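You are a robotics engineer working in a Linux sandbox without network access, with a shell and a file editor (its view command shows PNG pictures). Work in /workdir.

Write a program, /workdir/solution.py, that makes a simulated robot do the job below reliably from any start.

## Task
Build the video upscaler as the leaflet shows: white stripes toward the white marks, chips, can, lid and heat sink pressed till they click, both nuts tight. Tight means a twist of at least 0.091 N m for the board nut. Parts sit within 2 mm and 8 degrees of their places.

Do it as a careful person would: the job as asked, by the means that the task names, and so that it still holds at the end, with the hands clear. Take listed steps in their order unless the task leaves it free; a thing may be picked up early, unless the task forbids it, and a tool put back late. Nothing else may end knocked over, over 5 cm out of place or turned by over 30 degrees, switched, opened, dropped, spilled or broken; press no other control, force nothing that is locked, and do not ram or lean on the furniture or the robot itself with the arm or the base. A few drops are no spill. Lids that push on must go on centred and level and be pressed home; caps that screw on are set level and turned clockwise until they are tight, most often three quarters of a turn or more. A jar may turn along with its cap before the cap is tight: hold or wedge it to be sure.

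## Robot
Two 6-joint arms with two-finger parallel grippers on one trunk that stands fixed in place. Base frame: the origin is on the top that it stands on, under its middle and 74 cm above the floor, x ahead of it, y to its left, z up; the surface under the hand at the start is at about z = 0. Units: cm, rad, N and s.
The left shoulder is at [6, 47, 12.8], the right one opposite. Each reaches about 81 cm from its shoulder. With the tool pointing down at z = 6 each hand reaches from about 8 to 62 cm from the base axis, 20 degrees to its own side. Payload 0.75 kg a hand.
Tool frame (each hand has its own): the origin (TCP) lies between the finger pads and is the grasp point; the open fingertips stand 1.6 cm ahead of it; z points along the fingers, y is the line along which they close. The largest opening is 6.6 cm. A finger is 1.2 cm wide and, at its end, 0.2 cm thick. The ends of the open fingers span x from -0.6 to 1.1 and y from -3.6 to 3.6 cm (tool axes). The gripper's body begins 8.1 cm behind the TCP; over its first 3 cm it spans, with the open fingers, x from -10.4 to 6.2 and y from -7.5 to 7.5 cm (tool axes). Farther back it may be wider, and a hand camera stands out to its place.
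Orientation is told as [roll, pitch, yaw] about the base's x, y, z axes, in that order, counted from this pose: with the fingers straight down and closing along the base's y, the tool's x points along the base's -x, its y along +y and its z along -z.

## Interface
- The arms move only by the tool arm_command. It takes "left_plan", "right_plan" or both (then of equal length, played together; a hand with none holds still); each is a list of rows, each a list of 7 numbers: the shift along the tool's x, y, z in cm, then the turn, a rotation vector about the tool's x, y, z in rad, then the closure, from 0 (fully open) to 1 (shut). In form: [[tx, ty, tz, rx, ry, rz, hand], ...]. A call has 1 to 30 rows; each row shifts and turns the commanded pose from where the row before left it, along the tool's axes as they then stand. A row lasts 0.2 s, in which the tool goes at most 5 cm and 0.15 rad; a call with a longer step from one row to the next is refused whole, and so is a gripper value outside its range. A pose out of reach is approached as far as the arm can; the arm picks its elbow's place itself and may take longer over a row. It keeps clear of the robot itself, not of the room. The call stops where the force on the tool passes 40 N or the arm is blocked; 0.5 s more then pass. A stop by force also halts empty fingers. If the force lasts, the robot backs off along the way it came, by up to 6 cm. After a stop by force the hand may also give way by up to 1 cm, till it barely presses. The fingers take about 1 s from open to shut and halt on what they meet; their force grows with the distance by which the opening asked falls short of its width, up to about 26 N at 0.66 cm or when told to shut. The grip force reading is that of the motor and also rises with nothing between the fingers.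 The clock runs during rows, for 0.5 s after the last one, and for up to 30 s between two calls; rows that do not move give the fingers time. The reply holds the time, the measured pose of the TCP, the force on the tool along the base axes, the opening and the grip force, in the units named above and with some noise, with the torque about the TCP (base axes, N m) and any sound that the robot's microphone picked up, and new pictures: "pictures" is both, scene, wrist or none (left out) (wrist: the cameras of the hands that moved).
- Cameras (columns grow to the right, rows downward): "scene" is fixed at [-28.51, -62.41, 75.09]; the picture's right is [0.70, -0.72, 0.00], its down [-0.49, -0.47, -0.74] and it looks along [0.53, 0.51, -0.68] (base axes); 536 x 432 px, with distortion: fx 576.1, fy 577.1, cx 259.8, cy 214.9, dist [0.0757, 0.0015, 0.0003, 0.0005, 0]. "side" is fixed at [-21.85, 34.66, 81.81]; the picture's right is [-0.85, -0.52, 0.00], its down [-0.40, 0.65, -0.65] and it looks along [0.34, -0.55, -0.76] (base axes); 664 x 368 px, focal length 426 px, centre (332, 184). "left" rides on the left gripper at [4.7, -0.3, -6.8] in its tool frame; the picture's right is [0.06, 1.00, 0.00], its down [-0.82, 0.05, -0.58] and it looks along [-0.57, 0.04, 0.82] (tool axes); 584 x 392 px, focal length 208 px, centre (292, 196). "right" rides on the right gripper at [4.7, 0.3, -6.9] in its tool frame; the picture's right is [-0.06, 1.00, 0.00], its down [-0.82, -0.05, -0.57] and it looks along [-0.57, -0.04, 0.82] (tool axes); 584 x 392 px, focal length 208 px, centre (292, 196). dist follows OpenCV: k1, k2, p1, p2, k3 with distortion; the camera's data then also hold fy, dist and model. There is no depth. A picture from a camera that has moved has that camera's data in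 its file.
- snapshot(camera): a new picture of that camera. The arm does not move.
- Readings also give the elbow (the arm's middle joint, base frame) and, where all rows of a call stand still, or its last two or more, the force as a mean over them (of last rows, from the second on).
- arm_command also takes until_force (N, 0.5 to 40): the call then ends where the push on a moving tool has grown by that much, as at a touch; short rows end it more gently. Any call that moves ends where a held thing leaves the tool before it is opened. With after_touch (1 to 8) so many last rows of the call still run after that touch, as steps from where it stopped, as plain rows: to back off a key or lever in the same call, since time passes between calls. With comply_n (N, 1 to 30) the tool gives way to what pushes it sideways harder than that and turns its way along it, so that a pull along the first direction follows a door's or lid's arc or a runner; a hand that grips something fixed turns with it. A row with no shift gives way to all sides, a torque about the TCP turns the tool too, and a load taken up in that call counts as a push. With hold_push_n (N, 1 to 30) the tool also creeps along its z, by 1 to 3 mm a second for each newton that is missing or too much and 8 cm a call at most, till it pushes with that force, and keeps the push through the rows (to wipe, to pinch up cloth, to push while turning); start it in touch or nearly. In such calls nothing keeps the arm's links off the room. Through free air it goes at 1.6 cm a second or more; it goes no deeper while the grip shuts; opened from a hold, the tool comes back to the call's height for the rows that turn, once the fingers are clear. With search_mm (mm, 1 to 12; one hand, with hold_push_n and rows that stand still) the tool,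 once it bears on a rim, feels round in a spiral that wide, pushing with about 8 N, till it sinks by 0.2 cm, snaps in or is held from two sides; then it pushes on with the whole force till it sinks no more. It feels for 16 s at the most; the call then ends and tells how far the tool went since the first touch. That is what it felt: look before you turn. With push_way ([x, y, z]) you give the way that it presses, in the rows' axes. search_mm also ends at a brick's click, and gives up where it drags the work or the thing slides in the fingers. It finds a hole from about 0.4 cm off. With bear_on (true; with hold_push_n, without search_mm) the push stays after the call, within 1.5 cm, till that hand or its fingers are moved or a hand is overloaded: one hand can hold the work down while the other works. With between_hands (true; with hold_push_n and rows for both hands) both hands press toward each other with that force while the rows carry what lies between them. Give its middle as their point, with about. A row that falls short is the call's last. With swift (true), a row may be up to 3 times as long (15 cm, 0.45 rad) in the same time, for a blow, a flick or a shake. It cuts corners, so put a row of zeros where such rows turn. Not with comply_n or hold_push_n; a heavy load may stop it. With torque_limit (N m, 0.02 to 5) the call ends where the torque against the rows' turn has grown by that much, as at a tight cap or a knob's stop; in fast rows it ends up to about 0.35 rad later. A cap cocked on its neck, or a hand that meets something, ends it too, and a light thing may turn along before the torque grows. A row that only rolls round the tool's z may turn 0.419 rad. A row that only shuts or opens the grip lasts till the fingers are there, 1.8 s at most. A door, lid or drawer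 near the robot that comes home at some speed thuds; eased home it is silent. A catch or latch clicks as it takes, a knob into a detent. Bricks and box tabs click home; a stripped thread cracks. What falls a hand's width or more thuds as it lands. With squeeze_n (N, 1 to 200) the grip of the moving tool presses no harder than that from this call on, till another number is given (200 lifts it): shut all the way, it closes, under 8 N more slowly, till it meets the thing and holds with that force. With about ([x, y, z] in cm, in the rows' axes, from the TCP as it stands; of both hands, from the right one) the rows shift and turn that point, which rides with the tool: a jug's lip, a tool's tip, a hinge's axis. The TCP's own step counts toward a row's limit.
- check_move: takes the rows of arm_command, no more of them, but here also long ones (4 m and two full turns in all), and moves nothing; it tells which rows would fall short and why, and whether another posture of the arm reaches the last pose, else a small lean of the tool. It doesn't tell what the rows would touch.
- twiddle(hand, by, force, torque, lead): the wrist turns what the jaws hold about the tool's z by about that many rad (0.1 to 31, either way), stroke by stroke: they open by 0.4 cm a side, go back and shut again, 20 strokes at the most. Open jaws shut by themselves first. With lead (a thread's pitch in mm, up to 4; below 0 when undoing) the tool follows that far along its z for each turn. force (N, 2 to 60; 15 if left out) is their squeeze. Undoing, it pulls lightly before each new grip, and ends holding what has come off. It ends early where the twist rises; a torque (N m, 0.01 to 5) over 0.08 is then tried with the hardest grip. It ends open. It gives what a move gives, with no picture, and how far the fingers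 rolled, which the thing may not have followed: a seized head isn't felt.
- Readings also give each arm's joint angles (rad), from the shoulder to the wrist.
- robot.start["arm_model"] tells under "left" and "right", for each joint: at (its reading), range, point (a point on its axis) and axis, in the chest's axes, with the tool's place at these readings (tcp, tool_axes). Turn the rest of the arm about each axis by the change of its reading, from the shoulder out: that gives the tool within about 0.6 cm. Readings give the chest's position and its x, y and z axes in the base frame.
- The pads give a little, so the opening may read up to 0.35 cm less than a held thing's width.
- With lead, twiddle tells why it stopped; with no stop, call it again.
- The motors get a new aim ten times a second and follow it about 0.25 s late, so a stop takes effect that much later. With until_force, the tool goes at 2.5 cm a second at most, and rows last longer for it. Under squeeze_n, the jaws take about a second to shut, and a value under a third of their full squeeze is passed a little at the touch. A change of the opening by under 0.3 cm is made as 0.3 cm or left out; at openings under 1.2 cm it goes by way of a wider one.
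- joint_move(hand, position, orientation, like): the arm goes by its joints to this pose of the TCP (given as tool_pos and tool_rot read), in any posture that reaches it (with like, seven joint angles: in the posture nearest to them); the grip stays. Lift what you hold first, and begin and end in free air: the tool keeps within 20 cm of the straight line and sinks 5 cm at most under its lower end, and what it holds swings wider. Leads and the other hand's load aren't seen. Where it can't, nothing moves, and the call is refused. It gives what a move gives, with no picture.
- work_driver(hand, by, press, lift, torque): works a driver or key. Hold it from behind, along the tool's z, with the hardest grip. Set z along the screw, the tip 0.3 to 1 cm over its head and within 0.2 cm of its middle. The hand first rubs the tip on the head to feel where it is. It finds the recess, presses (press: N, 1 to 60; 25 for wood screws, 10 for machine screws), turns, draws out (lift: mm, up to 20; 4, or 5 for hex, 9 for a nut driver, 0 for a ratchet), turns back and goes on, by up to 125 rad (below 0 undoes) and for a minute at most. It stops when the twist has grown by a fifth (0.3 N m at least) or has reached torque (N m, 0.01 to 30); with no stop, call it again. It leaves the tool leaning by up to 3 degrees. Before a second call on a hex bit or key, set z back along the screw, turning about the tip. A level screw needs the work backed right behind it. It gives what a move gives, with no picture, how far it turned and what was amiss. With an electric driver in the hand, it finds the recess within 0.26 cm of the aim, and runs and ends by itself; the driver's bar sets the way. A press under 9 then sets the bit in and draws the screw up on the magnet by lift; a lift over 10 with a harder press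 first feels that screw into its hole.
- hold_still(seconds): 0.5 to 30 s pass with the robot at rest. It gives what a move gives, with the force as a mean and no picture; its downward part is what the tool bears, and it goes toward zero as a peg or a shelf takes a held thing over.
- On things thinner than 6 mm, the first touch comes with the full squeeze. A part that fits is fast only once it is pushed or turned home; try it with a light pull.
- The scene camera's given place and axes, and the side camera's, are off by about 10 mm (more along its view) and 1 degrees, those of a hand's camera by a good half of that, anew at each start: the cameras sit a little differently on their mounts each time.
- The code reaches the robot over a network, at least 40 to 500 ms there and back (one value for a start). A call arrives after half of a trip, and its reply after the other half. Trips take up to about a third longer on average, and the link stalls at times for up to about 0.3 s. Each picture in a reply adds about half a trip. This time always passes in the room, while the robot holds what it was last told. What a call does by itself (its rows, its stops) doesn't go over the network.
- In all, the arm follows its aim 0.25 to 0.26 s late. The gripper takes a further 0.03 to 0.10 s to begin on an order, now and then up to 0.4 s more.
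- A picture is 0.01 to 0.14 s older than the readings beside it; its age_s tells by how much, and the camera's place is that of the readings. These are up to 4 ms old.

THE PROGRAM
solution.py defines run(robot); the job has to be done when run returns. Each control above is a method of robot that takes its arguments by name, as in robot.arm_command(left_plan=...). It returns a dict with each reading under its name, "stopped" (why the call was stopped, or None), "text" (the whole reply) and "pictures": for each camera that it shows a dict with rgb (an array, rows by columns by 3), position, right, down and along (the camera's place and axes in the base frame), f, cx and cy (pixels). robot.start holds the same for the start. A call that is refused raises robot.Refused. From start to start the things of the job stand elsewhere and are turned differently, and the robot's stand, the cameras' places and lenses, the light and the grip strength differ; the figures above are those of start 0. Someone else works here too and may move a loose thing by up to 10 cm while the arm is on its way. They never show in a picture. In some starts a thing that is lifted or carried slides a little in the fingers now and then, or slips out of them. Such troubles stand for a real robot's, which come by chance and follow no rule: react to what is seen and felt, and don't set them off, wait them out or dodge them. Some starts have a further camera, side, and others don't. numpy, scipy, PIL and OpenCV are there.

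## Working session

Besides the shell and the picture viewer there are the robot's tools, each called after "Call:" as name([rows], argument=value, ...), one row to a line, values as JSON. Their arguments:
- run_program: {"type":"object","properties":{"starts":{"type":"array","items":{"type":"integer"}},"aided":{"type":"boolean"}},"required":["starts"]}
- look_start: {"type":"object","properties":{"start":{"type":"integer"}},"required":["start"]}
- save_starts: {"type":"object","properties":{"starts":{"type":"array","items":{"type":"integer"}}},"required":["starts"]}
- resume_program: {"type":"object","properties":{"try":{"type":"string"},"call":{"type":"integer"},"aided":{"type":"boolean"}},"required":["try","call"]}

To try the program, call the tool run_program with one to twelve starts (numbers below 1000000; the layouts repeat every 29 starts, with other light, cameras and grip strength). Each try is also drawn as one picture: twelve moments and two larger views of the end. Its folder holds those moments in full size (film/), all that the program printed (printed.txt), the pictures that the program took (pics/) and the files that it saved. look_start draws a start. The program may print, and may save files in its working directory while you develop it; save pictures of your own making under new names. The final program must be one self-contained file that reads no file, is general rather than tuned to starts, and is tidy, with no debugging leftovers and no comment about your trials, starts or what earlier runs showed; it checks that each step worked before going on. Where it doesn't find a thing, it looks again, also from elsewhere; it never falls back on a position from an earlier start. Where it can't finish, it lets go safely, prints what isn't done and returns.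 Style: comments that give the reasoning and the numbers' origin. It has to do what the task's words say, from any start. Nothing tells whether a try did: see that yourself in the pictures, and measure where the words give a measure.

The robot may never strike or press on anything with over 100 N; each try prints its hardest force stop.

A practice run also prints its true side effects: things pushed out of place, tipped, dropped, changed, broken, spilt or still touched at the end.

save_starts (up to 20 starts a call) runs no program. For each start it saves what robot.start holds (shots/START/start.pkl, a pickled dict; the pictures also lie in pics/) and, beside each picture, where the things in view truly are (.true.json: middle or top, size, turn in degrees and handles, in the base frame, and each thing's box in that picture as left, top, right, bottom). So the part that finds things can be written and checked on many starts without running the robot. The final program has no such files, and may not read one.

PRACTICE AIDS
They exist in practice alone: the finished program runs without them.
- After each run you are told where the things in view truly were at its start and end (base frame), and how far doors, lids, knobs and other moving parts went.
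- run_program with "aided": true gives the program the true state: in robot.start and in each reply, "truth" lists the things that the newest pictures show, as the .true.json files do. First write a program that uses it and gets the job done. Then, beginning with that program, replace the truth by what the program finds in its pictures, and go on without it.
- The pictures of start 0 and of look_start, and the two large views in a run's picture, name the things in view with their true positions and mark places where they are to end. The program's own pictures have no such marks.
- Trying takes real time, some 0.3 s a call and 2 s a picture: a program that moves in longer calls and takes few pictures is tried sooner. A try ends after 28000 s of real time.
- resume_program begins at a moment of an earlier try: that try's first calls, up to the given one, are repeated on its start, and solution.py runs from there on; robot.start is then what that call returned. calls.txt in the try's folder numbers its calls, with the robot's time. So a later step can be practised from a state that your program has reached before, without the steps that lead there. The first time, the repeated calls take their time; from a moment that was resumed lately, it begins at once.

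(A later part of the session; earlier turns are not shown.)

Call:
run_program(starts=[318,319,320,321,322,323,324,325,326,327,328,329])

```text
start 318: the program ran to its end; ended at 1394 s after 1067 calls; force stops 0; side effects: none; picture: runs/057_start318/film.png
truly, at the start (base frame, cm): upscaler board middle [18.3, 5.1, 1.7], turned -110.0 degrees; output board middle [8.5, -30.4, 1.1], turned -107.0 degrees; long scaler chip middle [20.3, -22.3, 1.2], turned -107.0 degrees; frame store chip middle [16.2, -20.0, 1.2], turned -107.0 degrees; frame store chip middle [11.8, -18.7, 1.2], turned -107.0 degrees; clock can middle [7.6, -17.2, 1.3], turned -107.0 degrees; shield lid middle [6.7, -23.2, 0.8], turned -107.0 degrees; heat sink middle [12.0, -24.8, 1.5], turned -107.0 degrees; board nut middle [18.5, -29.1, 1.0], turned -107.0 degrees; board nut middle [17.0, -34.0, 1.0], turned -107.0 degrees; chip tray middle [12.6, -25.2, 0.7], turned -107.0 degrees; leaflet middle [42.2, -2.7, 13.3], turned -97.0 degrees
truly, at the end (base frame, cm): upscaler board middle [18.4, 5.0, 1.7], turned -110.0 degrees; output board middle [16.1, -1.3, 2.9], turned -110.0 degrees; long scaler chip middle [23.9, 8.3, 1.9], turned -110.0 degrees; frame store chip middle [20.5, 10.8, 1.9], turned -110.0 degrees; frame store chip middle [16.8, 12.2, 1.9], turned -110.0 degrees; clock can middle [14.6, 6.8, 2.0], turned -110.0 degrees; shield lid middle [18.3, 5.2, 1.8], turned -110.0 degrees; heat sink middle [21.9, 2.2, 2.9], turned -110.0 degrees; board nut middle [11.9, 0.1, 3.0], turned -130.0 degrees; board nut middle [20.2, -2.9, 3.0], turned -119.0 degrees; chip tray middle [12.6, -25.2, 0.7], turned -107.0 degrees; leaflet middle [42.2,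 -2.7, 13.3], turned -97.0 degrees
All parts are fitted.

start 319: the program ran to its end; ended at 1318 s after 1032 calls; force stops 0; side effects: none; picture: runs/057_start319/film.png
truly, at the start (base frame, cm): upscaler board middle [17.9, 5.4, 1.7], turned -117.0 degrees; output board middle [7.8, -30.8, 1.1], turned -103.0 degrees; long scaler chip middle [19.2, -22.0, 1.2], turned -103.0 degrees; frame store chip middle [15.0, -20.0, 1.2], turned -103.0 degrees; frame store chip middle [10.5, -18.9, 1.2], turned -103.0 degrees; clock can middle [6.3, -17.7, 1.3], turned -103.0 degrees; shield lid middle [5.6, -23.7, 0.8], turned -103.0 degrees; heat sink middle [11.1, -25.0, 1.5], turned -103.0 degrees; board nut middle [17.8, -28.9, 1.0], turned -103.0 degrees; board nut middle [16.6, -33.9, 1.0], turned -103.0 degrees; chip tray middle [11.6, -25.4, 0.7], turned -103.0 degrees; leaflet middle [40.8, -3.0, 13.3], turned -91.0 degrees
truly, at the end (base frame, cm): upscaler board middle [18.1, 5.1, 1.7], turned -115.0 degrees; output board middle [15.2, -1.0, 2.9], turned -115.0 degrees; long scaler chip middle [23.8, 7.9, 1.9], turned -115.0 degrees; frame store chip middle [20.7, 10.7, 1.9], turned -115.0 degrees; frame store chip middle [17.1, 12.4, 1.9], turned -115.0 degrees; clock can middle [14.5, 7.2, 2.0], turned -115.0 degrees; shield lid middle [18.0, 5.3, 1.8], turned -115.0 degrees; heat sink middle [21.3, 2.0, 2.9], turned -115.0 degrees; board nut middle [11.2, 0.8, 3.0], turned -131.0 degrees; board nut middle [19.2, -3.0, 3.0], turned -128.0 degrees; chip tray middle [11.7, -25.4, 0.7], turned -104.0 degrees; leaflet middle [40.8, -3.0, 13.3], turned -91.0 degrees
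Trouble: the frame store chip lies askew on its seat
All parts are fitted.

start 320: the program ran to its end; ended at 1208 s after 1024 calls; force stops 0; side effects: none; picture: runs/057_start320/film.png
truly, at the start (base frame, cm): upscaler board middle [17.3, 3.8, 1.7], turned -72.0 degrees; output board middle [10.4, -31.8, 1.1], turned -96.0 degrees; long scaler chip middle [20.5, -21.5, 1.2], turned -96.0 degrees; frame store chip middle [16.0, -20.1, 1.2], turned -96.0 degrees; frame store chip middle [11.4, -19.6, 1.2], turned -96.0 degrees; clock can middle [7.0, -19.0, 1.3], turned -96.0 degrees; shield lid middle [7.2, -25.1, 0.8], turned -96.0 degrees; heat sink middle [12.8, -25.6, 1.5], turned -96.0 degrees; board nut middle [20.0, -28.5, 1.0], turned -96.0 degrees; board nut middle [19.5, -33.7, 1.0], turned -96.0 degrees; chip tray middle [13.4, -25.9, 0.7], turned -96.0 degrees
truly, at the end (base frame, cm): upscaler board middle [17.3, 3.7, 1.7], turned -74.0 degrees; output board middle [19.1, -2.8, 2.9], turned -74.0 degrees; long scaler chip middle [19.7, 9.6, 1.9], turned -74.0 degrees; frame store chip middle [11.7, 8.5, 1.9], turned -74.0 degrees; frame store chip middle [15.5, 9.6, 1.9], turned -75.0 degrees; clock can middle [13.1, 2.9, 2.0], turned -74.0 degrees; shield lid middle [17.0, 3.8, 1.8], turned -74.0 degrees; heat sink middle [21.7, 3.5, 2.9], turned -74.0 degrees; board nut middle [23.4, -1.6, 3.0], turned -79.0 degrees; board nut middle [14.9, -4.1, 3.0], turned -79.0 degrees; chip tray middle [13.4, -25.9, 0.7], turned -96.0 degrees; leaflet middle [42.0, 0.0, 13.3], turned -94.0 degrees
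All parts are fitted.

start 321: the program ran to its end; ended at 1279 s after 1034 calls; force stops 0; side effects: none; picture: runs/057_start321/film.png
truly, at the start (base frame, cm): upscaler board middle [18.4, -0.2, 1.7], turned -75.0 degrees; output board middle [10.6, -31.2, 1.1], turned -90.0 degrees; long scaler chip middle [19.6, -20.0, 1.2], turned -90.0 degrees; frame store chip middle [15.0, -19.0, 1.2], turned -90.0 degrees; frame store chip middle [10.4, -19.0, 1.2], turned -90.0 degrees; clock can middle [6.0, -18.8, 1.3], turned -90.0 degrees; shield lid middle [6.8, -24.8, 0.8], turned -90.0 degrees; heat sink middle [12.4, -24.8, 1.5], turned -90.0 degrees; board nut middle [19.8, -27.0, 1.0], turned -90.0 degrees; board nut middle [19.8, -32.2, 1.0], turned -90.0 degrees; chip tray middle [13.0, -25.0, 0.7], turned -90.0 degrees; leaflet middle [39.7, -2.8, 13.3], turned -90.0 degrees
truly, at the end (base frame, cm): upscaler board middle [18.3, 0.2, 1.7], turned -77.0 degrees; output board middle [19.8, -6.4, 2.9], turned -77.0 degrees; long scaler chip middle [21.0, 6.0, 1.9], turned -76.0 degrees; frame store chip middle [16.8, 6.2, 1.9], turned -77.0 degrees; frame store chip middle [12.9, 5.3, 1.9], turned -77.0 degrees; clock can middle [14.1, -0.4, 2.0], turned -77.0 degrees; shield lid middle [18.0, 0.3, 1.8], turned -77.0 degrees; heat sink middle [22.7, -0.2, 2.9], turned -76.0 degrees; board nut middle [15.6, -7.5, 3.0], turned -81.0 degrees; board nut middle [24.1, -5.4, 3.0], turned -80.0 degrees; chip tray middle [13.0, -25.0, 0.7], turned -90.0 degrees; leaflet middle [39.7, -2.8, 13.3], turned -90.0 degrees
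All parts are fitted.

start 322: the program ran to its end; ended at 1304 s after 1037 calls; force stops 0; side effects: none; picture: runs/057_start322/film.png
truly, at the start (base frame, cm): upscaler board middle [18.8, 2.0, 1.7], turned -87.0 degrees; output board middle [12.8, -31.6, 1.1], turned -89.0 degrees; long scaler chip middle [21.6, -20.2, 1.2], turned -89.0 degrees; frame store chip middle [17.0, -19.3, 1.2], turned -89.0 degrees; frame store chip middle [12.4, -19.4, 1.2], turned -89.0 degrees; clock can middle [8.0, -19.2, 1.3], turned -89.0 degrees; shield lid middle [8.9, -25.2, 0.8], turned -89.0 degrees; heat sink middle [14.5, -25.1, 1.5], turned -89.0 degrees; board nut middle [21.9, -27.2, 1.0], turned -89.0 degrees; board nut middle [22.0, -32.4, 1.0], turned -89.0 degrees; chip tray middle [15.1, -25.3, 0.7], turned -89.0 degrees; leaflet middle [41.7, -1.9, 13.3], turned -91.0 degrees
truly, at the end (base frame, cm): upscaler board middle [18.3, 0.5, 1.7], turned -88.0 degrees; output board middle [18.4, -6.2, 2.9], turned -89.0 degrees; long scaler chip middle [22.2, 5.6, 1.9], turned -89.0 degrees; frame store chip middle [14.1, 6.5, 1.9], turned -88.0 degrees; frame store chip middle [18.1, 6.7, 1.9], turned -89.0 degrees; clock can middle [14.1, 0.7, 2.0], turned -88.0 degrees; shield lid middle [18.1, 0.7, 1.8], turned -88.0 degrees; heat sink middle [22.5, -0.8, 2.9], turned -88.0 degrees; board nut middle [14.1, -6.5, 3.0], turned -103.0 degrees; board nut middle [22.9, -6.2, 3.0], turned -91.0 degrees; chip tray middle [15.1, -25.3, 0.7], turned -89.0 degrees; leaflet middle [41.7, -1.9, 13.3], turned -91.0 degrees
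All parts are fitted.

start 323: the program ran to its end; ended at 1568 s after 1048 calls; force stops 0; side effects: none; picture: runs/057_start323/film.png
truly, at the start (base frame, cm): upscaler board middle [15.8, 0.1, 1.7], turned -96.0 degrees; output board middle [11.4, -31.4, 1.1], turned -87.0 degrees; long scaler chip middle [19.9, -19.8, 1.2], turned -87.0 degrees; frame store chip middle [15.3, -19.0, 1.2], turned -87.0 degrees; frame store chip middle [10.7, -19.2, 1.2], turned -87.0 degrees; clock can middle [6.3, -19.2, 1.3], turned -87.0 degrees; shield lid middle [7.3, -25.2, 0.8], turned -87.0 degrees; heat sink middle [12.9, -24.9, 1.5], turned -87.0 degrees; board nut middle [20.4, -26.8, 1.0], turned -87.0 degrees; board nut middle [20.7, -32.0, 1.0], turned -87.0 degrees; leaflet middle [40.9, 0.2, 13.3], turned -93.0 degrees; chip tray middle [13.6, -25.1, 0.7], turned -87.0 degrees
truly, at the end (base frame, cm): upscaler board middle [15.9, 0.0, 1.7], turned -97.0 degrees; output board middle [15.1, -6.9, 2.9], turned -97.0 degrees; long scaler chip middle [20.4, 4.5, 1.9], turned -97.0 degrees; frame store chip middle [12.6, 6.6, 1.9], turned -97.0 degrees; frame store chip middle [16.6, 6.1, 1.9], turned -97.0 degrees; clock can middle [11.7, 0.9, 2.0], turned -97.0 degrees; shield lid middle [15.7, 0.2, 1.8], turned -97.0 degrees; heat sink middle [19.9, -1.9, 2.9], turned -97.0 degrees; board nut middle [30.9, -38.3, 0.7], turned -1.0 degrees; board nut middle [20.7, -32.0, 1.0], turned -87.0 degrees; chip tray middle [13.6, -25.1, 0.7], turned -87.0 degrees; leaflet middle [40.9, 0.2, 13.3], turned -93.0 degrees
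Trouble: the board nut is not in the fingers
Trouble: the board nut is not in its seat
Trouble: the board nut does not lie right side up
Trouble: the board nut does not lie right side up
Trouble: the board nut does not lie right side up
Trouble: the stray board nut cannot be put right
Trouble: the stray board nut cannot be put right
Trouble: the stray board nut cannot be put right
Stopped: 8 tries have failed
Not done: board nut, board nut

start 324: the program ran to its end; ended at 1177 s after 935 calls; force stops 0; side effects: none; picture: runs/057_start324/film.png
truly, at the start (base frame, cm): upscaler board middle [17.1, 1.5, 1.7], turned -91.0 degrees; output board middle [9.5, -30.8, 1.1], turned -84.0 degrees; long scaler chip middle [17.3, -18.8, 1.2], turned -84.0 degrees; frame store chip middle [12.6, -18.3, 1.2], turned -84.0 degrees; frame store chip middle [8.1, -18.7, 1.2], turned -84.0 degrees; clock can middle [3.7, -19.0, 1.3], turned -84.0 degrees; shield lid middle [5.1, -24.9, 0.8], turned -84.0 degrees; heat sink middle [10.6, -24.3, 1.5], turned -84.0 degrees; board nut middle [18.2, -25.7, 1.0], turned -84.0 degrees; board nut middle [18.7, -30.9, 1.0], turned -84.0 degrees; leaflet middle [42.7, -4.4, 13.3], turned -97.0 degrees; chip tray middle [11.3, -24.4, 0.7], turned -84.0 degrees
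truly, at the end (base frame, cm): upscaler board middle [16.8, 1.5, 1.7], turned -92.0 degrees; output board middle [16.5, -5.2, 2.9], turned -92.0 degrees; long scaler chip middle [20.9, 6.4, 1.9], turned -92.0 degrees; frame store chip middle [16.9, 7.7, 1.9], turned -92.0 degrees; frame store chip middle [12.9, 7.8, 1.9], turned -92.0 degrees; clock can middle [12.6, 2.0, 2.0], turned -91.0 degrees; shield lid middle [16.6, 1.7, 1.8], turned -92.0 degrees; heat sink middle [20.9, 0.0, 2.9], turned -91.0 degrees; board nut middle [21.0, -5.4, 3.0], turned -96.0 degrees; board nut middle [12.2, -5.2, 3.0], turned -98.0 degrees; chip tray middle [11.3, -24.4, 0.7], turned -84.0 degrees; leaflet middle [42.7, -4.4, 13.3], turned -97.0 degrees
All parts are fitted.

start 325: the program ran to its end; ended at 1218 s after 954 calls; force stops 0; side effects: none; picture: runs/057_start325/film.png
truly, at the start (base frame, cm): upscaler board middle [16.9, -0.3, 1.7], turned -90.0 degrees; output board middle [11.7, -31.5, 1.1], turned -99.0 degrees; long scaler chip middle [22.3, -21.8, 1.2], turned -99.0 degrees; frame store chip middle [17.9, -20.1, 1.2], turned -99.0 degrees; frame store chip middle [13.3, -19.5, 1.2], turned -99.0 degrees; clock can middle [9.0, -18.6, 1.3], turned -99.0 degrees; shield lid middle [8.9, -24.6, 0.8], turned -99.0 degrees; heat sink middle [14.4, -25.5, 1.5], turned -99.0 degrees; board nut middle [21.4, -28.8, 1.0], turned -99.0 degrees; board nut middle [20.6, -33.9, 1.0], turned -99.0 degrees; chip tray middle [15.0, -25.8, 0.7], turned -99.0 degrees; leaflet middle [40.2, 1.6, 13.3], turned -88.0 degrees
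truly, at the end (base frame, cm): upscaler board middle [17.1, -0.3, 1.7], turned -91.0 degrees; output board middle [17.1, -7.0, 2.9], turned -91.0 degrees; long scaler chip middle [21.1, 4.7, 1.9], turned -91.0 degrees; frame store chip middle [17.2, 5.9, 1.9], turned -91.0 degrees; frame store chip middle [13.2, 5.9, 1.9], turned -91.0 degrees; clock can middle [12.9, 0.1, 2.0], turned -91.0 degrees; shield lid middle [16.9, -0.1, 1.8], turned -90.0 degrees; heat sink middle [21.3, -1.7, 2.9], turned -91.0 degrees; board nut middle [12.6, -7.0, 3.0], turned -92.0 degrees; board nut middle [21.4, -7.2, 3.0], turned -93.0 degrees; chip tray middle [15.0, -25.8, 0.7], turned -99.0 degrees; leaflet middle [40.2, 1.6, 13.3], turned -88.0 degrees
All parts are fitted.

start 326: the program ran to its end; ended at 1281 s after 1079 calls; force stops 0; side effects: none; picture: runs/057_start326/film.png
truly, at the start (base frame, cm): upscaler board middle [18.9, -1.3, 1.7], turned -95.0 degrees; output board middle [13.0, -31.3, 1.1], turned -87.0 degrees; long scaler chip middle [21.4, -19.6, 1.2], turned -87.0 degrees; frame store chip middle [16.7, -18.9, 1.2], turned -87.0 degrees; frame store chip middle [12.1, -19.1, 1.2], turned -87.0 degrees; clock can middle [7.7, -19.2, 1.3], turned -87.0 degrees; shield lid middle [8.9, -25.1, 0.8], turned -87.0 degrees; heat sink middle [14.5, -24.8, 1.5], turned -87.0 degrees; board nut middle [22.0, -26.6, 1.0], turned -87.0 degrees; board nut middle [22.3, -31.8, 1.0], turned -87.0 degrees; chip tray middle [15.1, -25.0, 0.7], turned -87.0 degrees
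truly, at the end (base frame, cm): upscaler board middle [18.8, -1.1, 1.7], turned -95.0 degrees; output board middle [18.2, -7.8, 2.9], turned -95.0 degrees; long scaler chip middle [23.3, 3.5, 1.9], turned -95.0 degrees; frame store chip middle [19.4, 5.1, 1.9], turned -95.0 degrees; frame store chip middle [15.4, 5.4, 1.9], turned -95.0 degrees; clock can middle [14.7, -0.3, 2.0], turned -95.0 degrees; shield lid middle [18.7, -0.9, 1.8], turned -95.0 degrees; heat sink middle [22.9, -2.9, 2.9], turned -95.0 degrees; board nut middle [13.8, -7.5, 3.0], turned -95.0 degrees; board nut middle [22.6, -8.3, 3.0], turned -102.0 degrees; chip tray middle [15.1, -25.0, 0.7], turned -87.0 degrees; leaflet middle [42.2, 1.1, 13.3], turned -90.0 degrees
All parts are fitted.

start 327: the program ran to its end; ended at 1180 s after 952 calls; force stops 0; side effects: none; picture: runs/057_start327/film.png
truly, at the start (base frame, cm): upscaler board middle [18.5, 0.6, 1.7], turned -78.0 degrees; output board middle [10.8, -31.9, 1.1], turned -93.0 degrees; long scaler chip middle [20.4, -21.2, 1.2], turned -93.0 degrees; frame store chip middle [15.9, -19.9, 1.2], turned -93.0 degrees; frame store chip middle [11.3, -19.7, 1.2], turned -93.0 degrees; clock can middle [6.9, -19.3, 1.3], turned -93.0 degrees; shield lid middle [7.4, -25.3, 0.8], turned -93.0 degrees; heat sink middle [13.0, -25.6, 1.5], turned -93.0 degrees; board nut middle [20.2, -28.2, 1.0], turned -93.0 degrees; board nut middle [20.0, -33.4, 1.0], turned -93.0 degrees; leaflet middle [42.8, -1.1, 13.3], turned -102.0 degrees; chip tray middle [13.5, -25.8, 0.7], turned -93.0 degrees
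truly, at the end (base frame, cm): upscaler board middle [18.4, 0.8, 1.7], turned -78.0 degrees; output board middle [19.8, -5.7, 2.9], turned -78.0 degrees; long scaler chip middle [21.3, 6.5, 1.9], turned -78.0 degrees; frame store chip middle [17.2, 6.9, 1.9], turned -78.0 degrees; frame store chip middle [13.3, 6.1, 1.9], turned -78.0 degrees; clock can middle [14.3, 0.4, 2.0], turned -78.0 degrees; shield lid middle [18.2, 1.0, 1.8], turned -78.0 degrees; heat sink middle [22.8, 0.3, 2.9], turned -77.0 degrees; board nut middle [24.2, -4.9, 3.0], turned -85.0 degrees; board nut middle [15.5, -6.7, 3.0], turned -81.0 degrees; chip tray middle [13.6, -25.8, 0.7], turned -93.0 degrees; leaflet middle [42.8, -1.1, 13.3], turned -102.0 degrees
All parts are fitted.

start 328: the program ran to its end; ended at 1542 s after 1015 calls; force stops 0; side effects: none; picture: runs/057_start328/film.png
truly, at the start (base frame, cm): upscaler board middle [13.3, 10.1, 1.7], turned -92.0 degrees; output board middle [8.4, -28.0, 1.1], turned -84.0 degrees; long scaler chip middle [16.1, -15.9, 1.2], turned -84.0 degrees; frame store chip middle [11.4, -15.4, 1.2], turned -84.0 degrees; frame store chip middle [6.9, -15.9, 1.2], turned -84.0 degrees; clock can middle [2.5, -16.2, 1.3], turned -84.0 degrees; shield lid middle [3.9, -22.1, 0.8], turned -84.0 degrees; heat sink middle [9.5, -21.4, 1.5], turned -84.0 degrees; board nut middle [17.1, -22.8, 1.0], turned -84.0 degrees; board nut middle [17.7, -28.0, 1.0], turned -84.0 degrees; chip tray middle [10.1, -21.6, 0.7], turned -84.0 degrees; leaflet middle [34.1, 0.7, 13.3], turned -89.0 degrees
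truly, at the end (base frame, cm): upscaler board middle [13.5, 10.7, 1.7], turned -94.0 degrees; output board middle [13.2, 4.0, 2.9], turned -94.0 degrees; long scaler chip middle [17.9, 15.4, 1.9], turned -93.0 degrees; frame store chip middle [13.9, 16.9, 1.9], turned -94.0 degrees; frame store chip middle [10.0, 17.1, 1.9], turned -94.0 degrees; clock can middle [9.4, 11.4, 2.0], turned -93.0 degrees; shield lid middle [13.3, 10.9, 1.8], turned -94.0 degrees; heat sink middle [17.6, 9.0, 2.9], turned -93.0 degrees; board nut middle [8.7, 4.2, 3.0], turned -115.0 degrees; board nut middle [17.5, 3.6, 3.0], turned -115.0 degrees; chip tray middle [10.3, -21.5, 0.7], turned -84.0 degrees; leaflet middle [34.1, 0.7, 13.3], turned -89.0 degrees
All parts are fitted.

start 329: the program ran to its end; ended at 1269 s after 951 calls; force stops 0; side effects: none; picture: runs/057_start329/film.png
truly, at the start (base frame, cm): upscaler board middle [15.2, -1.0, 1.7], turned -98.0 degrees; output board middle [9.9, -31.8, 1.1], turned -92.0 degrees; long scaler chip middle [19.3, -21.0, 1.2], turned -92.0 degrees; frame store chip middle [14.8, -19.8, 1.2], turned -92.0 degrees; frame store chip middle [10.2, -19.6, 1.2], turned -92.0 degrees; clock can middle [5.8, -19.2, 1.3], turned -92.0 degrees; shield lid middle [6.3, -25.2, 0.8], turned -92.0 degrees; heat sink middle [11.9, -25.4, 1.5], turned -92.0 degrees; board nut middle [19.2, -28.0, 1.0], turned -92.0 degrees; board nut middle [19.0, -33.1, 1.0], turned -92.0 degrees; chip tray middle [12.5, -25.7, 0.7], turned -92.0 degrees; leaflet middle [42.3, -2.1, 13.3], turned -88.0 degrees
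truly, at the end (base frame, cm): upscaler board middle [17.4, -0.3, 1.7], turned -94.0 degrees; output board middle [17.0, -7.1, 2.9], turned -94.0 degrees; long scaler chip middle [21.7, 4.4, 1.9], turned -94.0 degrees; frame store chip middle [17.8, 5.8, 1.9], turned -94.0 degrees; frame store chip middle [13.8, 6.1, 1.9], turned -94.0 degrees; clock can middle [13.2, 0.3, 2.0], turned -94.0 degrees; shield lid middle [17.2, -0.1, 1.8], turned -94.0 degrees; heat sink middle [21.5, -2.0, 2.9], turned -94.0 degrees; board nut middle [12.5, -6.8, 3.0], turned -111.0 degrees; board nut middle [21.3, -7.4, 3.0], turned -111.0 degrees; chip tray middle [12.7, -25.7, 0.7], turned -93.0 degrees; leaflet middle [42.3, -2.1, 13.3], turned -88.0 degrees
All parts are fitted.
```

```bash
cd /workdir; cat runs/057_start323/printed.txt; ls runs/057_start323/pics | tail -70 | tr '\n' ' '; tail -5 runs/057_start323/calls.txt | cut -c1-200
```

```text
Trouble: the board nut is not in the fingers
Trouble: the board nut is not in its seat
Trouble: the board nut does not lie right side up
Trouble: the board nut does not lie right side up
Trouble: the board nut does not lie right side up
Trouble: the stray board nut cannot be put right
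Trouble: the stray board nut cannot be put right
Trouble: the stray board nut cannot be put right
Stopped: 8 tries have failed
Not done: board nut, board nut
666_right.json 666_right.png 668_right.json 668_right.png 686_right.json 686_right.png 688_right.json 688_right.png 703_right.json 703_right.png 705_right.json 705_right.png 745_right.json 745_right.png 747_right.json 747_right.png 781_right.json 781_right.png 783_right.json 783_right.png 785_right.json 785_right.png 787_right.json 787_right.png 789_right.json 789_right.png 791_right.json 791_right.png 793_right.json 793_right.png 835_right.json 835_right.png 837_right.json 837_right.png 864_right.json 864_right.png 872_right.json 872_right.png 874_right.json 874_right.png 876_right.json 876_right.png 878_right.json 878_right.png 881_right.json 881_right.png 883_right.json 883_right.png 885_right.json 885_right.png 930_right.json 930_right.png 932_right.json 932_right.png 959_right.json 959_right.png 968_right.json 968_right.png 970_right.json 970_right.png 972_right.json 972_right.png 974_right.json 974_right.png 976_right.json 976_right.png 978_right.json 978_right.png 980_right.json 980_right.png 1044 1559.0 s arm_command
1045 1560.1 s arm_command
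1046 1563.5 s arm_command
1047 1564.6 s arm_command
1048 1567.7 s arm_command
```

View /workdir/runs/057_start323/film.png

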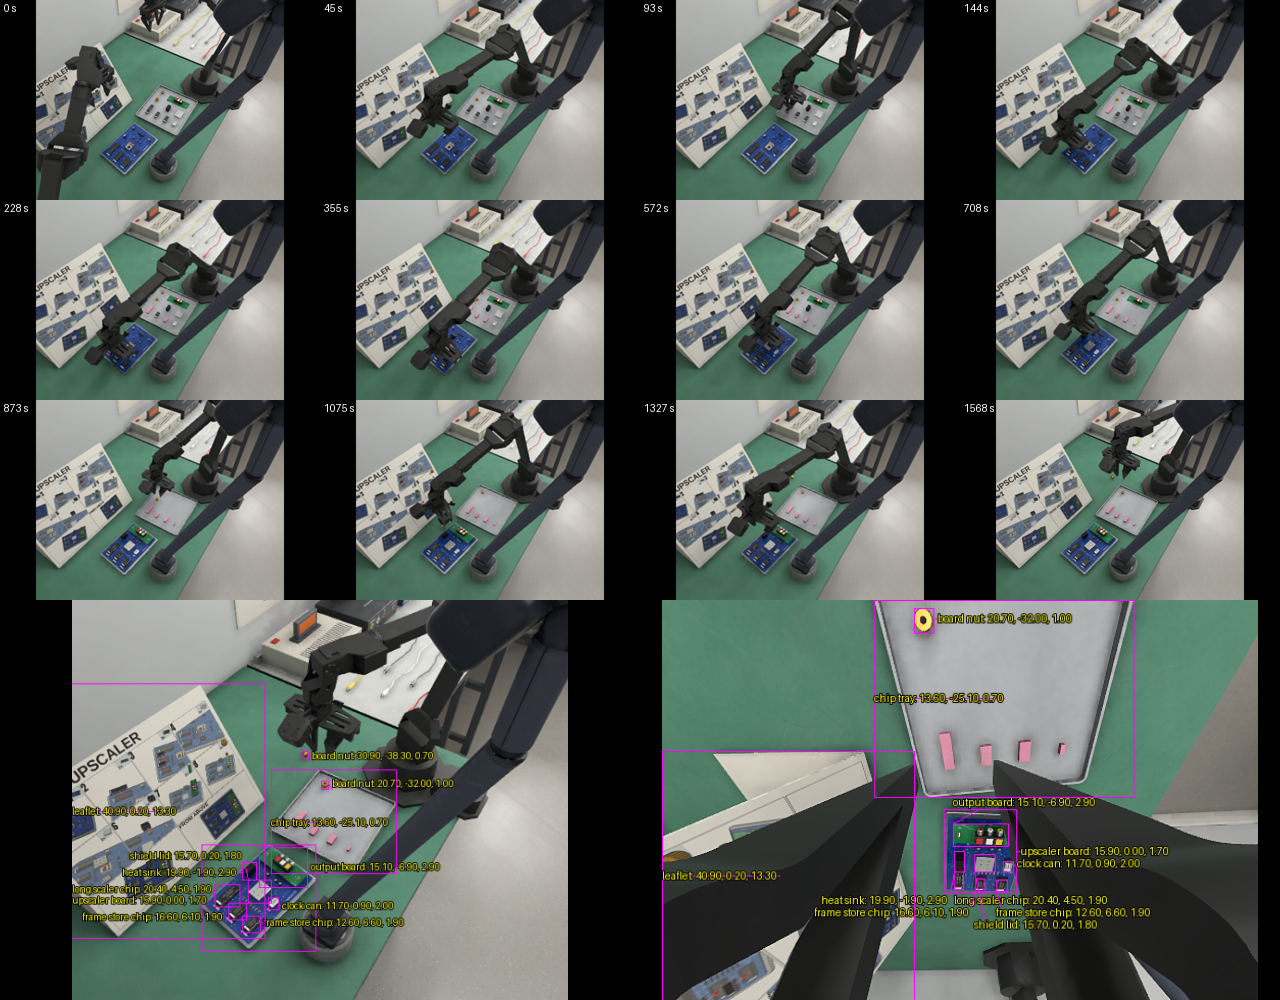

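```bash
cd /workdir; ls runs/057_start323/pics/*.png | sed 's/.*\///' | sort -n | awk -F_ '$1>600' | tr '\n' ' '; cat dev/mont.py; sed -n 1180,1395p solution.py
```

```text
601_right.png 604_right.png 630_right.png 632_right.png 634_right.png 636_right.png 638_right.png 640_right.png 642_right.png 644_right.png 663_right.png 666_right.png 668_right.png 686_right.png 688_right.png 703_right.png 705_right.png 745_right.png 747_right.png 781_right.png 783_right.png 785_right.png 787_right.png 789_right.png 791_right.png 793_right.png 835_right.png 837_right.png 864_right.png 872_right.png 874_right.png 876_right.png 878_right.png 881_right.png 883_right.png 885_right.png 930_right.png 932_right.png 959_right.png 968_right.png 970_right.png 972_right.png 974_right.png 976_right.png 978_right.png 980_right.png 1024_right.png 1026_right.png 1053_right.png 1061_right.png 1064_right.png 1066_right.png 1068_right.png 1070_right.png 1072_right.png 1074_right.png 1082_right.png 1084_right.png 1086_right.png 1088_right.png 1090_right.png 1092_right.png 1094_right.png 1102_right.png 1104_right.png 1107_right.png 1109_right.png 1111_right.png 1113_right.png 1115_right.png import sys
from PIL import Image, ImageDraw
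def mont(files,cols=3,scale=1.,crop=None,out='/tmp/m.png',labels=None):
    ims=[]
    for i,f in enumerate(files):
        im=Image.open(f).convert('RGB') if isinstance(f,str) else Image.fromarray(f)
        if crop: im=im.crop(crop)
        if scale!=1: im=im.resize((int(im.width*scale),int(im.height*scale)),Image.LANCZOS)
        l=labels[i] if labels else (f.split('/')[-1] if isinstance(f,str) else str(i))
        ImageDraw.Draw(im).text((3,3),l,fill=(255,255,0)); ims.append(im)
    W=max(i.width for i in ims);H=max(i.height for i in ims)
    M=Image.new('RGB',(W*min(cols,len(ims)),H*((len(ims)+cols-1)//cols)))
    for k,im in enumerate(ims): M.paste(im,((k%cols)*W,(k//cols)*H))
    M.save(out)
if __name__=='__main__':
    a=sys.argv[1:]
    crop=None if a[3]=='-' else tuple(map(int,a[3].split(',')))
    mont(a[4:],int(a[1]),float(a[2]),crop,a[0])

    def candidates(self, kind, views):
        """Where the views show something like the part off the board, the likeliest first.

        From afar a part's likeness is up to 0.2 less than from close by.
        """
        turns = np.arange(-1.5, 1.6, 0.15) - AHEAD if kind.symmetry else [-AHEAD]
        found = []
        for view in views:
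            middle = (*view.camera[:2, 3] + (0, 4), TRAY_FLOOR + kind.stand + kind.tall)
            for likeness, part in search_part(kind, view, middle, 16, turns):
                # The gripper's long side trails 7 cm behind the fingers and must clear the trunk.
                free = in_the_open(part) and apart(part, level(0, -7, 0)) > 7.5
                if likeness > kind.least - 0.2 and free and not self.on_board(part[:3, 3]):
                    # Foam blocks and rims can have a part's outline, but they lack its mark.
                    contrast = fit_part(kind, view, part, FLAT)[1]
                    found.append((likeness + 0.25 * kind.is_marked(contrast), part))
        found.sort(key=lambda f: -f[0])
        return [part for _, part in found]

    def measure(self, kind, part):
        """Looks closely from two places. Returns the part's pose, or None if it is not there."""
        self.arm.closure = 1 - (kind.width + SPARE) / OPENING
        # The two lines of sight part by enough to tell the part's height, with all of it in view.
        aside = min(3.2, field_end(self.arm.mount, 3.6) - kind.patch[:, 0].max())
        for _ in range(3):
            views, poses = [], []
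            for back, height, turn in ((aside, 3.6, 0.5), (0.0, 2.0, 2.0)):
                # The gripper is long: till a part is sure, it does not swing toward the leaflet.
                yaw = np.clip(yaw_of(level(0, 0, 0, AHEAD) @ part), -turn, turn) - AHEAD
                sight = over(level(*part[:3, 3], yaw), height, back)
                self.go(sight, min(CLEAR, part[2, 3] + height))
                views.append(self.arm.look())
                likeness, part = recognise(kind, views[-1], part, 1.8)
                # The wrist cannot turn far enough for a part that lies the wrong way round.
                if likeness < kind.least - 0.15 or np.cos(yaw_of(part) + AHEAD) < -0.4:
                    return None
                poses.append(part)
            shift = cross_sights(views, poses)
            if abs(shift[2]) < 0.25:
                # The guess, a known floor, is then about as good as the sights: 0.06 cm.
                likeness, part = recognise(kind, views[-1], shifted(part, shift / 2), 0.3)
                self.close_views = views
                return part if likeness > kind.least else None
            # It lies on another floor, or was moved between the looks.
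            floors = kind.tall + np.array([0, TRAY_FLOOR, TRAY_FLOOR + kind.stand])
            floor = floors[np.abs(floors - part[2, 3] - shift[2]).argmin()]
            part = shifted(part, shift / shift[2] * (floor - part[2, 3]))
        return None

    def find(self, kind):
        """Looks for a part in the tray; then from closer by, as sunlight may bleach it; then,
        as it may have been moved, on all the bench."""
        for looks, places, tries in ((kind, [], 2), (kind, MORE_SIGHTS, 4),
                                     (on_any_ground(kind), MORE_SIGHTS, 5)):
            self.scans, tried = self.scan(SIGHTS), []
            for part in self.candidates(looks, self.scans + self.scan(places, 9)):
                if len(tried) < tries and all(apart(part, other) > 1.5 for other in tried):
                    tried.append(part)
                    part = self.measure(looks, part)
                    if part is not None:
                        return part
        raise Trouble("the %s is not to be seen" % kind.name)

    def check_grip(self, kind):
        """The pads give, so the opening reads short; if it is wider, a rim is pinched as well."""
        if not -0.35 < self.arm.gap - kind.width < 0.08:
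            self.held = None
            raise Trouble("the %s is not in the fingers" % kind.name)

    def straddle(self, kind, grasp):
        """Lowers the open fingers round a part. Returns how much wider than it they stand."""
        arm = self.arm
        # A part that has been moved may lie close to another or to a rim; the jaws then open less.
        roomy = [s for s in (SPARE, 0.9) if not crowding(self.close_views, grasp, kind.width + s)]
        for spare in roomy + [0.5]:
            arm.grip(kind.width + spare)
            arm.travel(shifted(grasp, (0, 0, kind.depth + 1)), pace=1)
            if arm.descend(grasp, 0, kind.depth + 0.15) < 0.2:  # else a fingertip has landed
                return spare
            arm.rise(0.8)
        raise Trouble("the fingers do not get round the %s" % kind.name)

    def pick(self, kind, part):
        """Takes a part and lifts it. Returns its pose in the tool's frame."""
        arm = self.arm
        grasp = over(part, -kind.depth)
        # The hand sinks in jerks. Where it has gone too far, it lets go and aims higher.
        for higher in (0, 0.06, 0.12):
            spare = self.straddle(kind, shifted(grasp, (0, 0, higher)))
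            arm.grip(0)
            self.check_grip(kind)
            if grasp[2, 3] - arm.tool[2, 3] < kind.leeway:
                break
            arm.let_go(kind.width + spare, kind.depth + 1.5)
        else:
            raise Trouble("the fingers take the %s too low" % kind.name)
        view = arm.look()
        # The fingers have centred and squared it; the picture tells the rest.
        middle = inverse(part) @ arm.tool @ inverse(over(np.eye(4), 0))
        now, _ = fit_part(kind, view, part @ level(0, middle[1, 3], 0, yaw_of(middle)), IN_HAND)
        grip = inverse(arm.tool) @ now
        self.held = kind
        if not self.on_board(part[:3, 3]):
            self.grasp = part @ inverse(grip)
        if self.taken is None:
            self.taken = part
        arm.rise(1)
        return grip

    # ---- parts that have slipped out or missed their seats

    def find_stray(self, kind, before):
        """Where the bench has changed since an earlier scan, at half a part's height."""
        grid = bench_grid((16, -13), 27, 0.7, 0.15)
        grid[self.on_board(grid), 2] = BOARD_TOP + 0.6
        # A patch much longer than the part and its shadow is the rim of something that has shifted.
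        longest = 5 + (11 if kind is OUTPUT else kind.length)
        changes = find_changes(before, self.scans, grid, longest)
        # The place that the part has left has changed too, and counts only if no other has.
        spots = [(weight * (1 if apart(spot, self.taken) > 2 else 0.2), spot)
                 for weight, spot in changes if in_the_open(spot)]
        return max(spots + [(2, self.taken)], key=lambda s: s[0])[1]

    def fetch(self, kind, spot):
        """Takes up a stray part however it lies: the jaws shut ever lower till they have it."""
        arm = self.arm
        self.fetches += 1
        if self.fetches > 3:  # more groping would only disturb the things around it
            raise Trouble("the stray %s cannot be put right" % kind.name)
        yaw = yaw_of(spot) + np.pi / 2 * (kind.width > kind.length)
        # The gripper's long side keeps away from the trunk, and farther out from the leaflet.
        first = -AHEAD - (2.1 if spot[0, 3] < 20 else 1.05)
        bench = over(level(*spot[:2, 3], 0, first + (yaw - first) % np.pi), 0)
        top = spot[2, 3] + kind.tall + 0.7  # it may lie on other parts
        # Were the jaws to shut all the way on nothing, one of them could sweep things along.
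        opening, narrow = max(kind.width, kind.tall) + SPARE + 0.4, kind.width - 0.6
        arm.closure = 1 - opening / OPENING
        self.go(shifted(bench, (0, 0, top + 1.2)))
        height, caught = top, False
        while True:
            borne = arm.descend(bench, height, top) > height + 0.15
            arm.grip(narrow)
            met = arm.gap > narrow + 0.15
            if borne or height < 0.15 or caught and met:
                break
            caught = met  # only by its top edge, so they go on to the usual depth
            arm.grip(opening)
            height = max(0.1, height - (kind.depth - 0.2 if caught else 0.22))
        if met:
            arm.grip(0)
        sizes = (kind.width, kind.length, kind.tall)
        if not (met and any(-0.35 < arm.gap - size < 0.08 for size in sizes)):
            arm.let_go(opening, 3)  # they may be pinching a rim
            raise Trouble("the fingers do not get hold of the stray %s" % kind.name)
        # If they have hold of something fitted, the board comes along and its pads stay put.
        pads = []
        for rise in (0, 1.2):
            arm.rise(rise)
            view = arm.look()
            pads.append(len(fit_board(view.rgb, view.camera, self.board, ON_BENCH)[1]))
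        if pads[1] < pads[0] / 2 - 3:
            arm.rise(-1.2)
            raise Trouble("the board comes along with the %s" % kind.name)
        self.held, self.grasp = kind, hand_at(*SPARE_PLACE, 0.1, 0)
        self.go(hand_at(*spot[:2, 3], CLEAR + kind.tall, AHEAD))  # the wrist has no short way round

    def lay_down(self):
        """Sets the held part down gently: where it was taken, or a stray one on the bare bench."""
        arm, kind = self.arm, self.held
        self.go(shifted(self.grasp, (0, 0, kind.tall + 1.2)), CLEAR + kind.tall)
        arm.descend(self.grasp, 0, kind.tall + 1)
        self.held = None
        arm.let_go(arm.gap + SPARE, 3)

    def retrieve(self, kind):
        """Finds a part that has slipped out. Returns its pose once it can be taken properly."""
        before, self.scans = self.scans, self.scan(SIGHTS)
        self.taken, looks = self.find_stray(kind, before), on_any_ground(kind)
        near = [part for part in self.candidates(looks, self.scans) if apart(part, self.taken) < 3]
        part = self.measure(looks, near[0]) if near else None
        if part is None:
            # It lies askew, on the board or the wrong way round. Laid crosswise on the bare
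            # bench, it can be taken whichever way its stripe points.
            self.fetch(kind, self.taken)
            yaw = np.pi if abs(self.arm.gap - kind.width) < 0.35 else -AHEAD
            self.lay_down()
            part = self.measure(looks, level(*SPARE_PLACE, kind.tall, yaw))
        if part is None:
            raise Trouble("the %s does not lie right side up" % kind.name)
        return part

    def see_at_seat(self, step, height):
        """The pose of a part that lies at its seat, that high above home; None if none is seen."""
        kind = step.kind
        self.arm.closure = 1 - (kind.width + SPARE) / OPENING
        view = self.approach(over(step.seat, height + 2.0))
        guess = self.board @ step.seat @ level(0, 0, height)
        likeness, part = recognise(on_any_ground(kind), view, guess, 1.0)
        # On its dark socket a chip stands out less than in the tray.
        return part if likeness > kind.least - 0.15 and guess[:3, 0] @ part[:3, 0] > 0 else None

    def locate(self, step):
        """Where a part lies now: ready to be taken, on top of its seat, or wherever it fell."""
        kind, perch = step.kind, self.perch
        self.perch, self.close_views = None, []
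        if self.taken is None:
            self.bring_board_near()
            return self.find(kind)
        part = self.see_at_seat(step, perch) if perch else None
        return self.retrieve(kind) if part is None else part

    def back_off(self):
        """Lays down what the fingers still hold, and gets clear."""
        arm = self.arm
        arm.play(arm.rest(1))
```

```bash
cd /workdir; P=runs/057_start323/pics; python dev/mont.py /tmp/m.png 4 0.6 - $P/663_right.png $P/666_right.png $P/668_right.png $P/686_right.png $P/688_right.png $P/703_right.png $P/705_right.png $P/745_right.png $P/747_right.png $P/781_right.png $P/783_right.png $P/785_right.png $P/787_right.png $P/789_right.png $P/791_right.png $P/793_right.png $P/835_right.png $P/837_right.png $P/864_right.png $P/872_right.png; ls runs/057_start323; sed -n 655,700p runs/057_start323/calls.txt | tr '\n' ';'
```

```text
calls.txt
film
film.png
pics
printed.txt
solution.py
655 957.5 s arm_command;656 958.5 s arm_command;657 959.7 s arm_command;658 960.8 s arm_command;659 961.9 s arm_command;660 962.9 s arm_command;661 964.0 s arm_command;662 965.0 s arm_command;663 966.1 s arm_command;664 967.2 s arm_command;665 968.3 s arm_command;666 969.4 s arm_command;667 970.4 s arm_command;668 971.5 s arm_command;669 972.7 s arm_command;670 973.8 s arm_command;671 974.8 s arm_command;672 975.9 s arm_command;673 978.6 s arm_command;674 980.0 s arm_command;675 981.8 s arm_command;676 984.0 s arm_command;677 985.6 s arm_command;678 987.3 s arm_command;679 988.4 s arm_command;680 989.8 s arm_command;681 991.3 s arm_command;682 993.9 s arm_command;683 995.0 s joint_move;684 998.9 s arm_command;685 1001.1 s arm_command;686 1002.3 s arm_command;687 1004.6 s arm_command;688 1005.7 s arm_command;689 1007.0 s arm_command;690 1008.3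 s arm_command;691 1009.4 s arm_command;692 1010.5 s arm_command;693 1011.5 s arm_command;694 1012.6 s arm_command;695 1013.7 s arm_command;696 1014.9 s arm_command;697 1016.0 s arm_command;698 1017.1 s arm_command;699 1018.2 s arm_command;700 1019.3 s arm_command;
```

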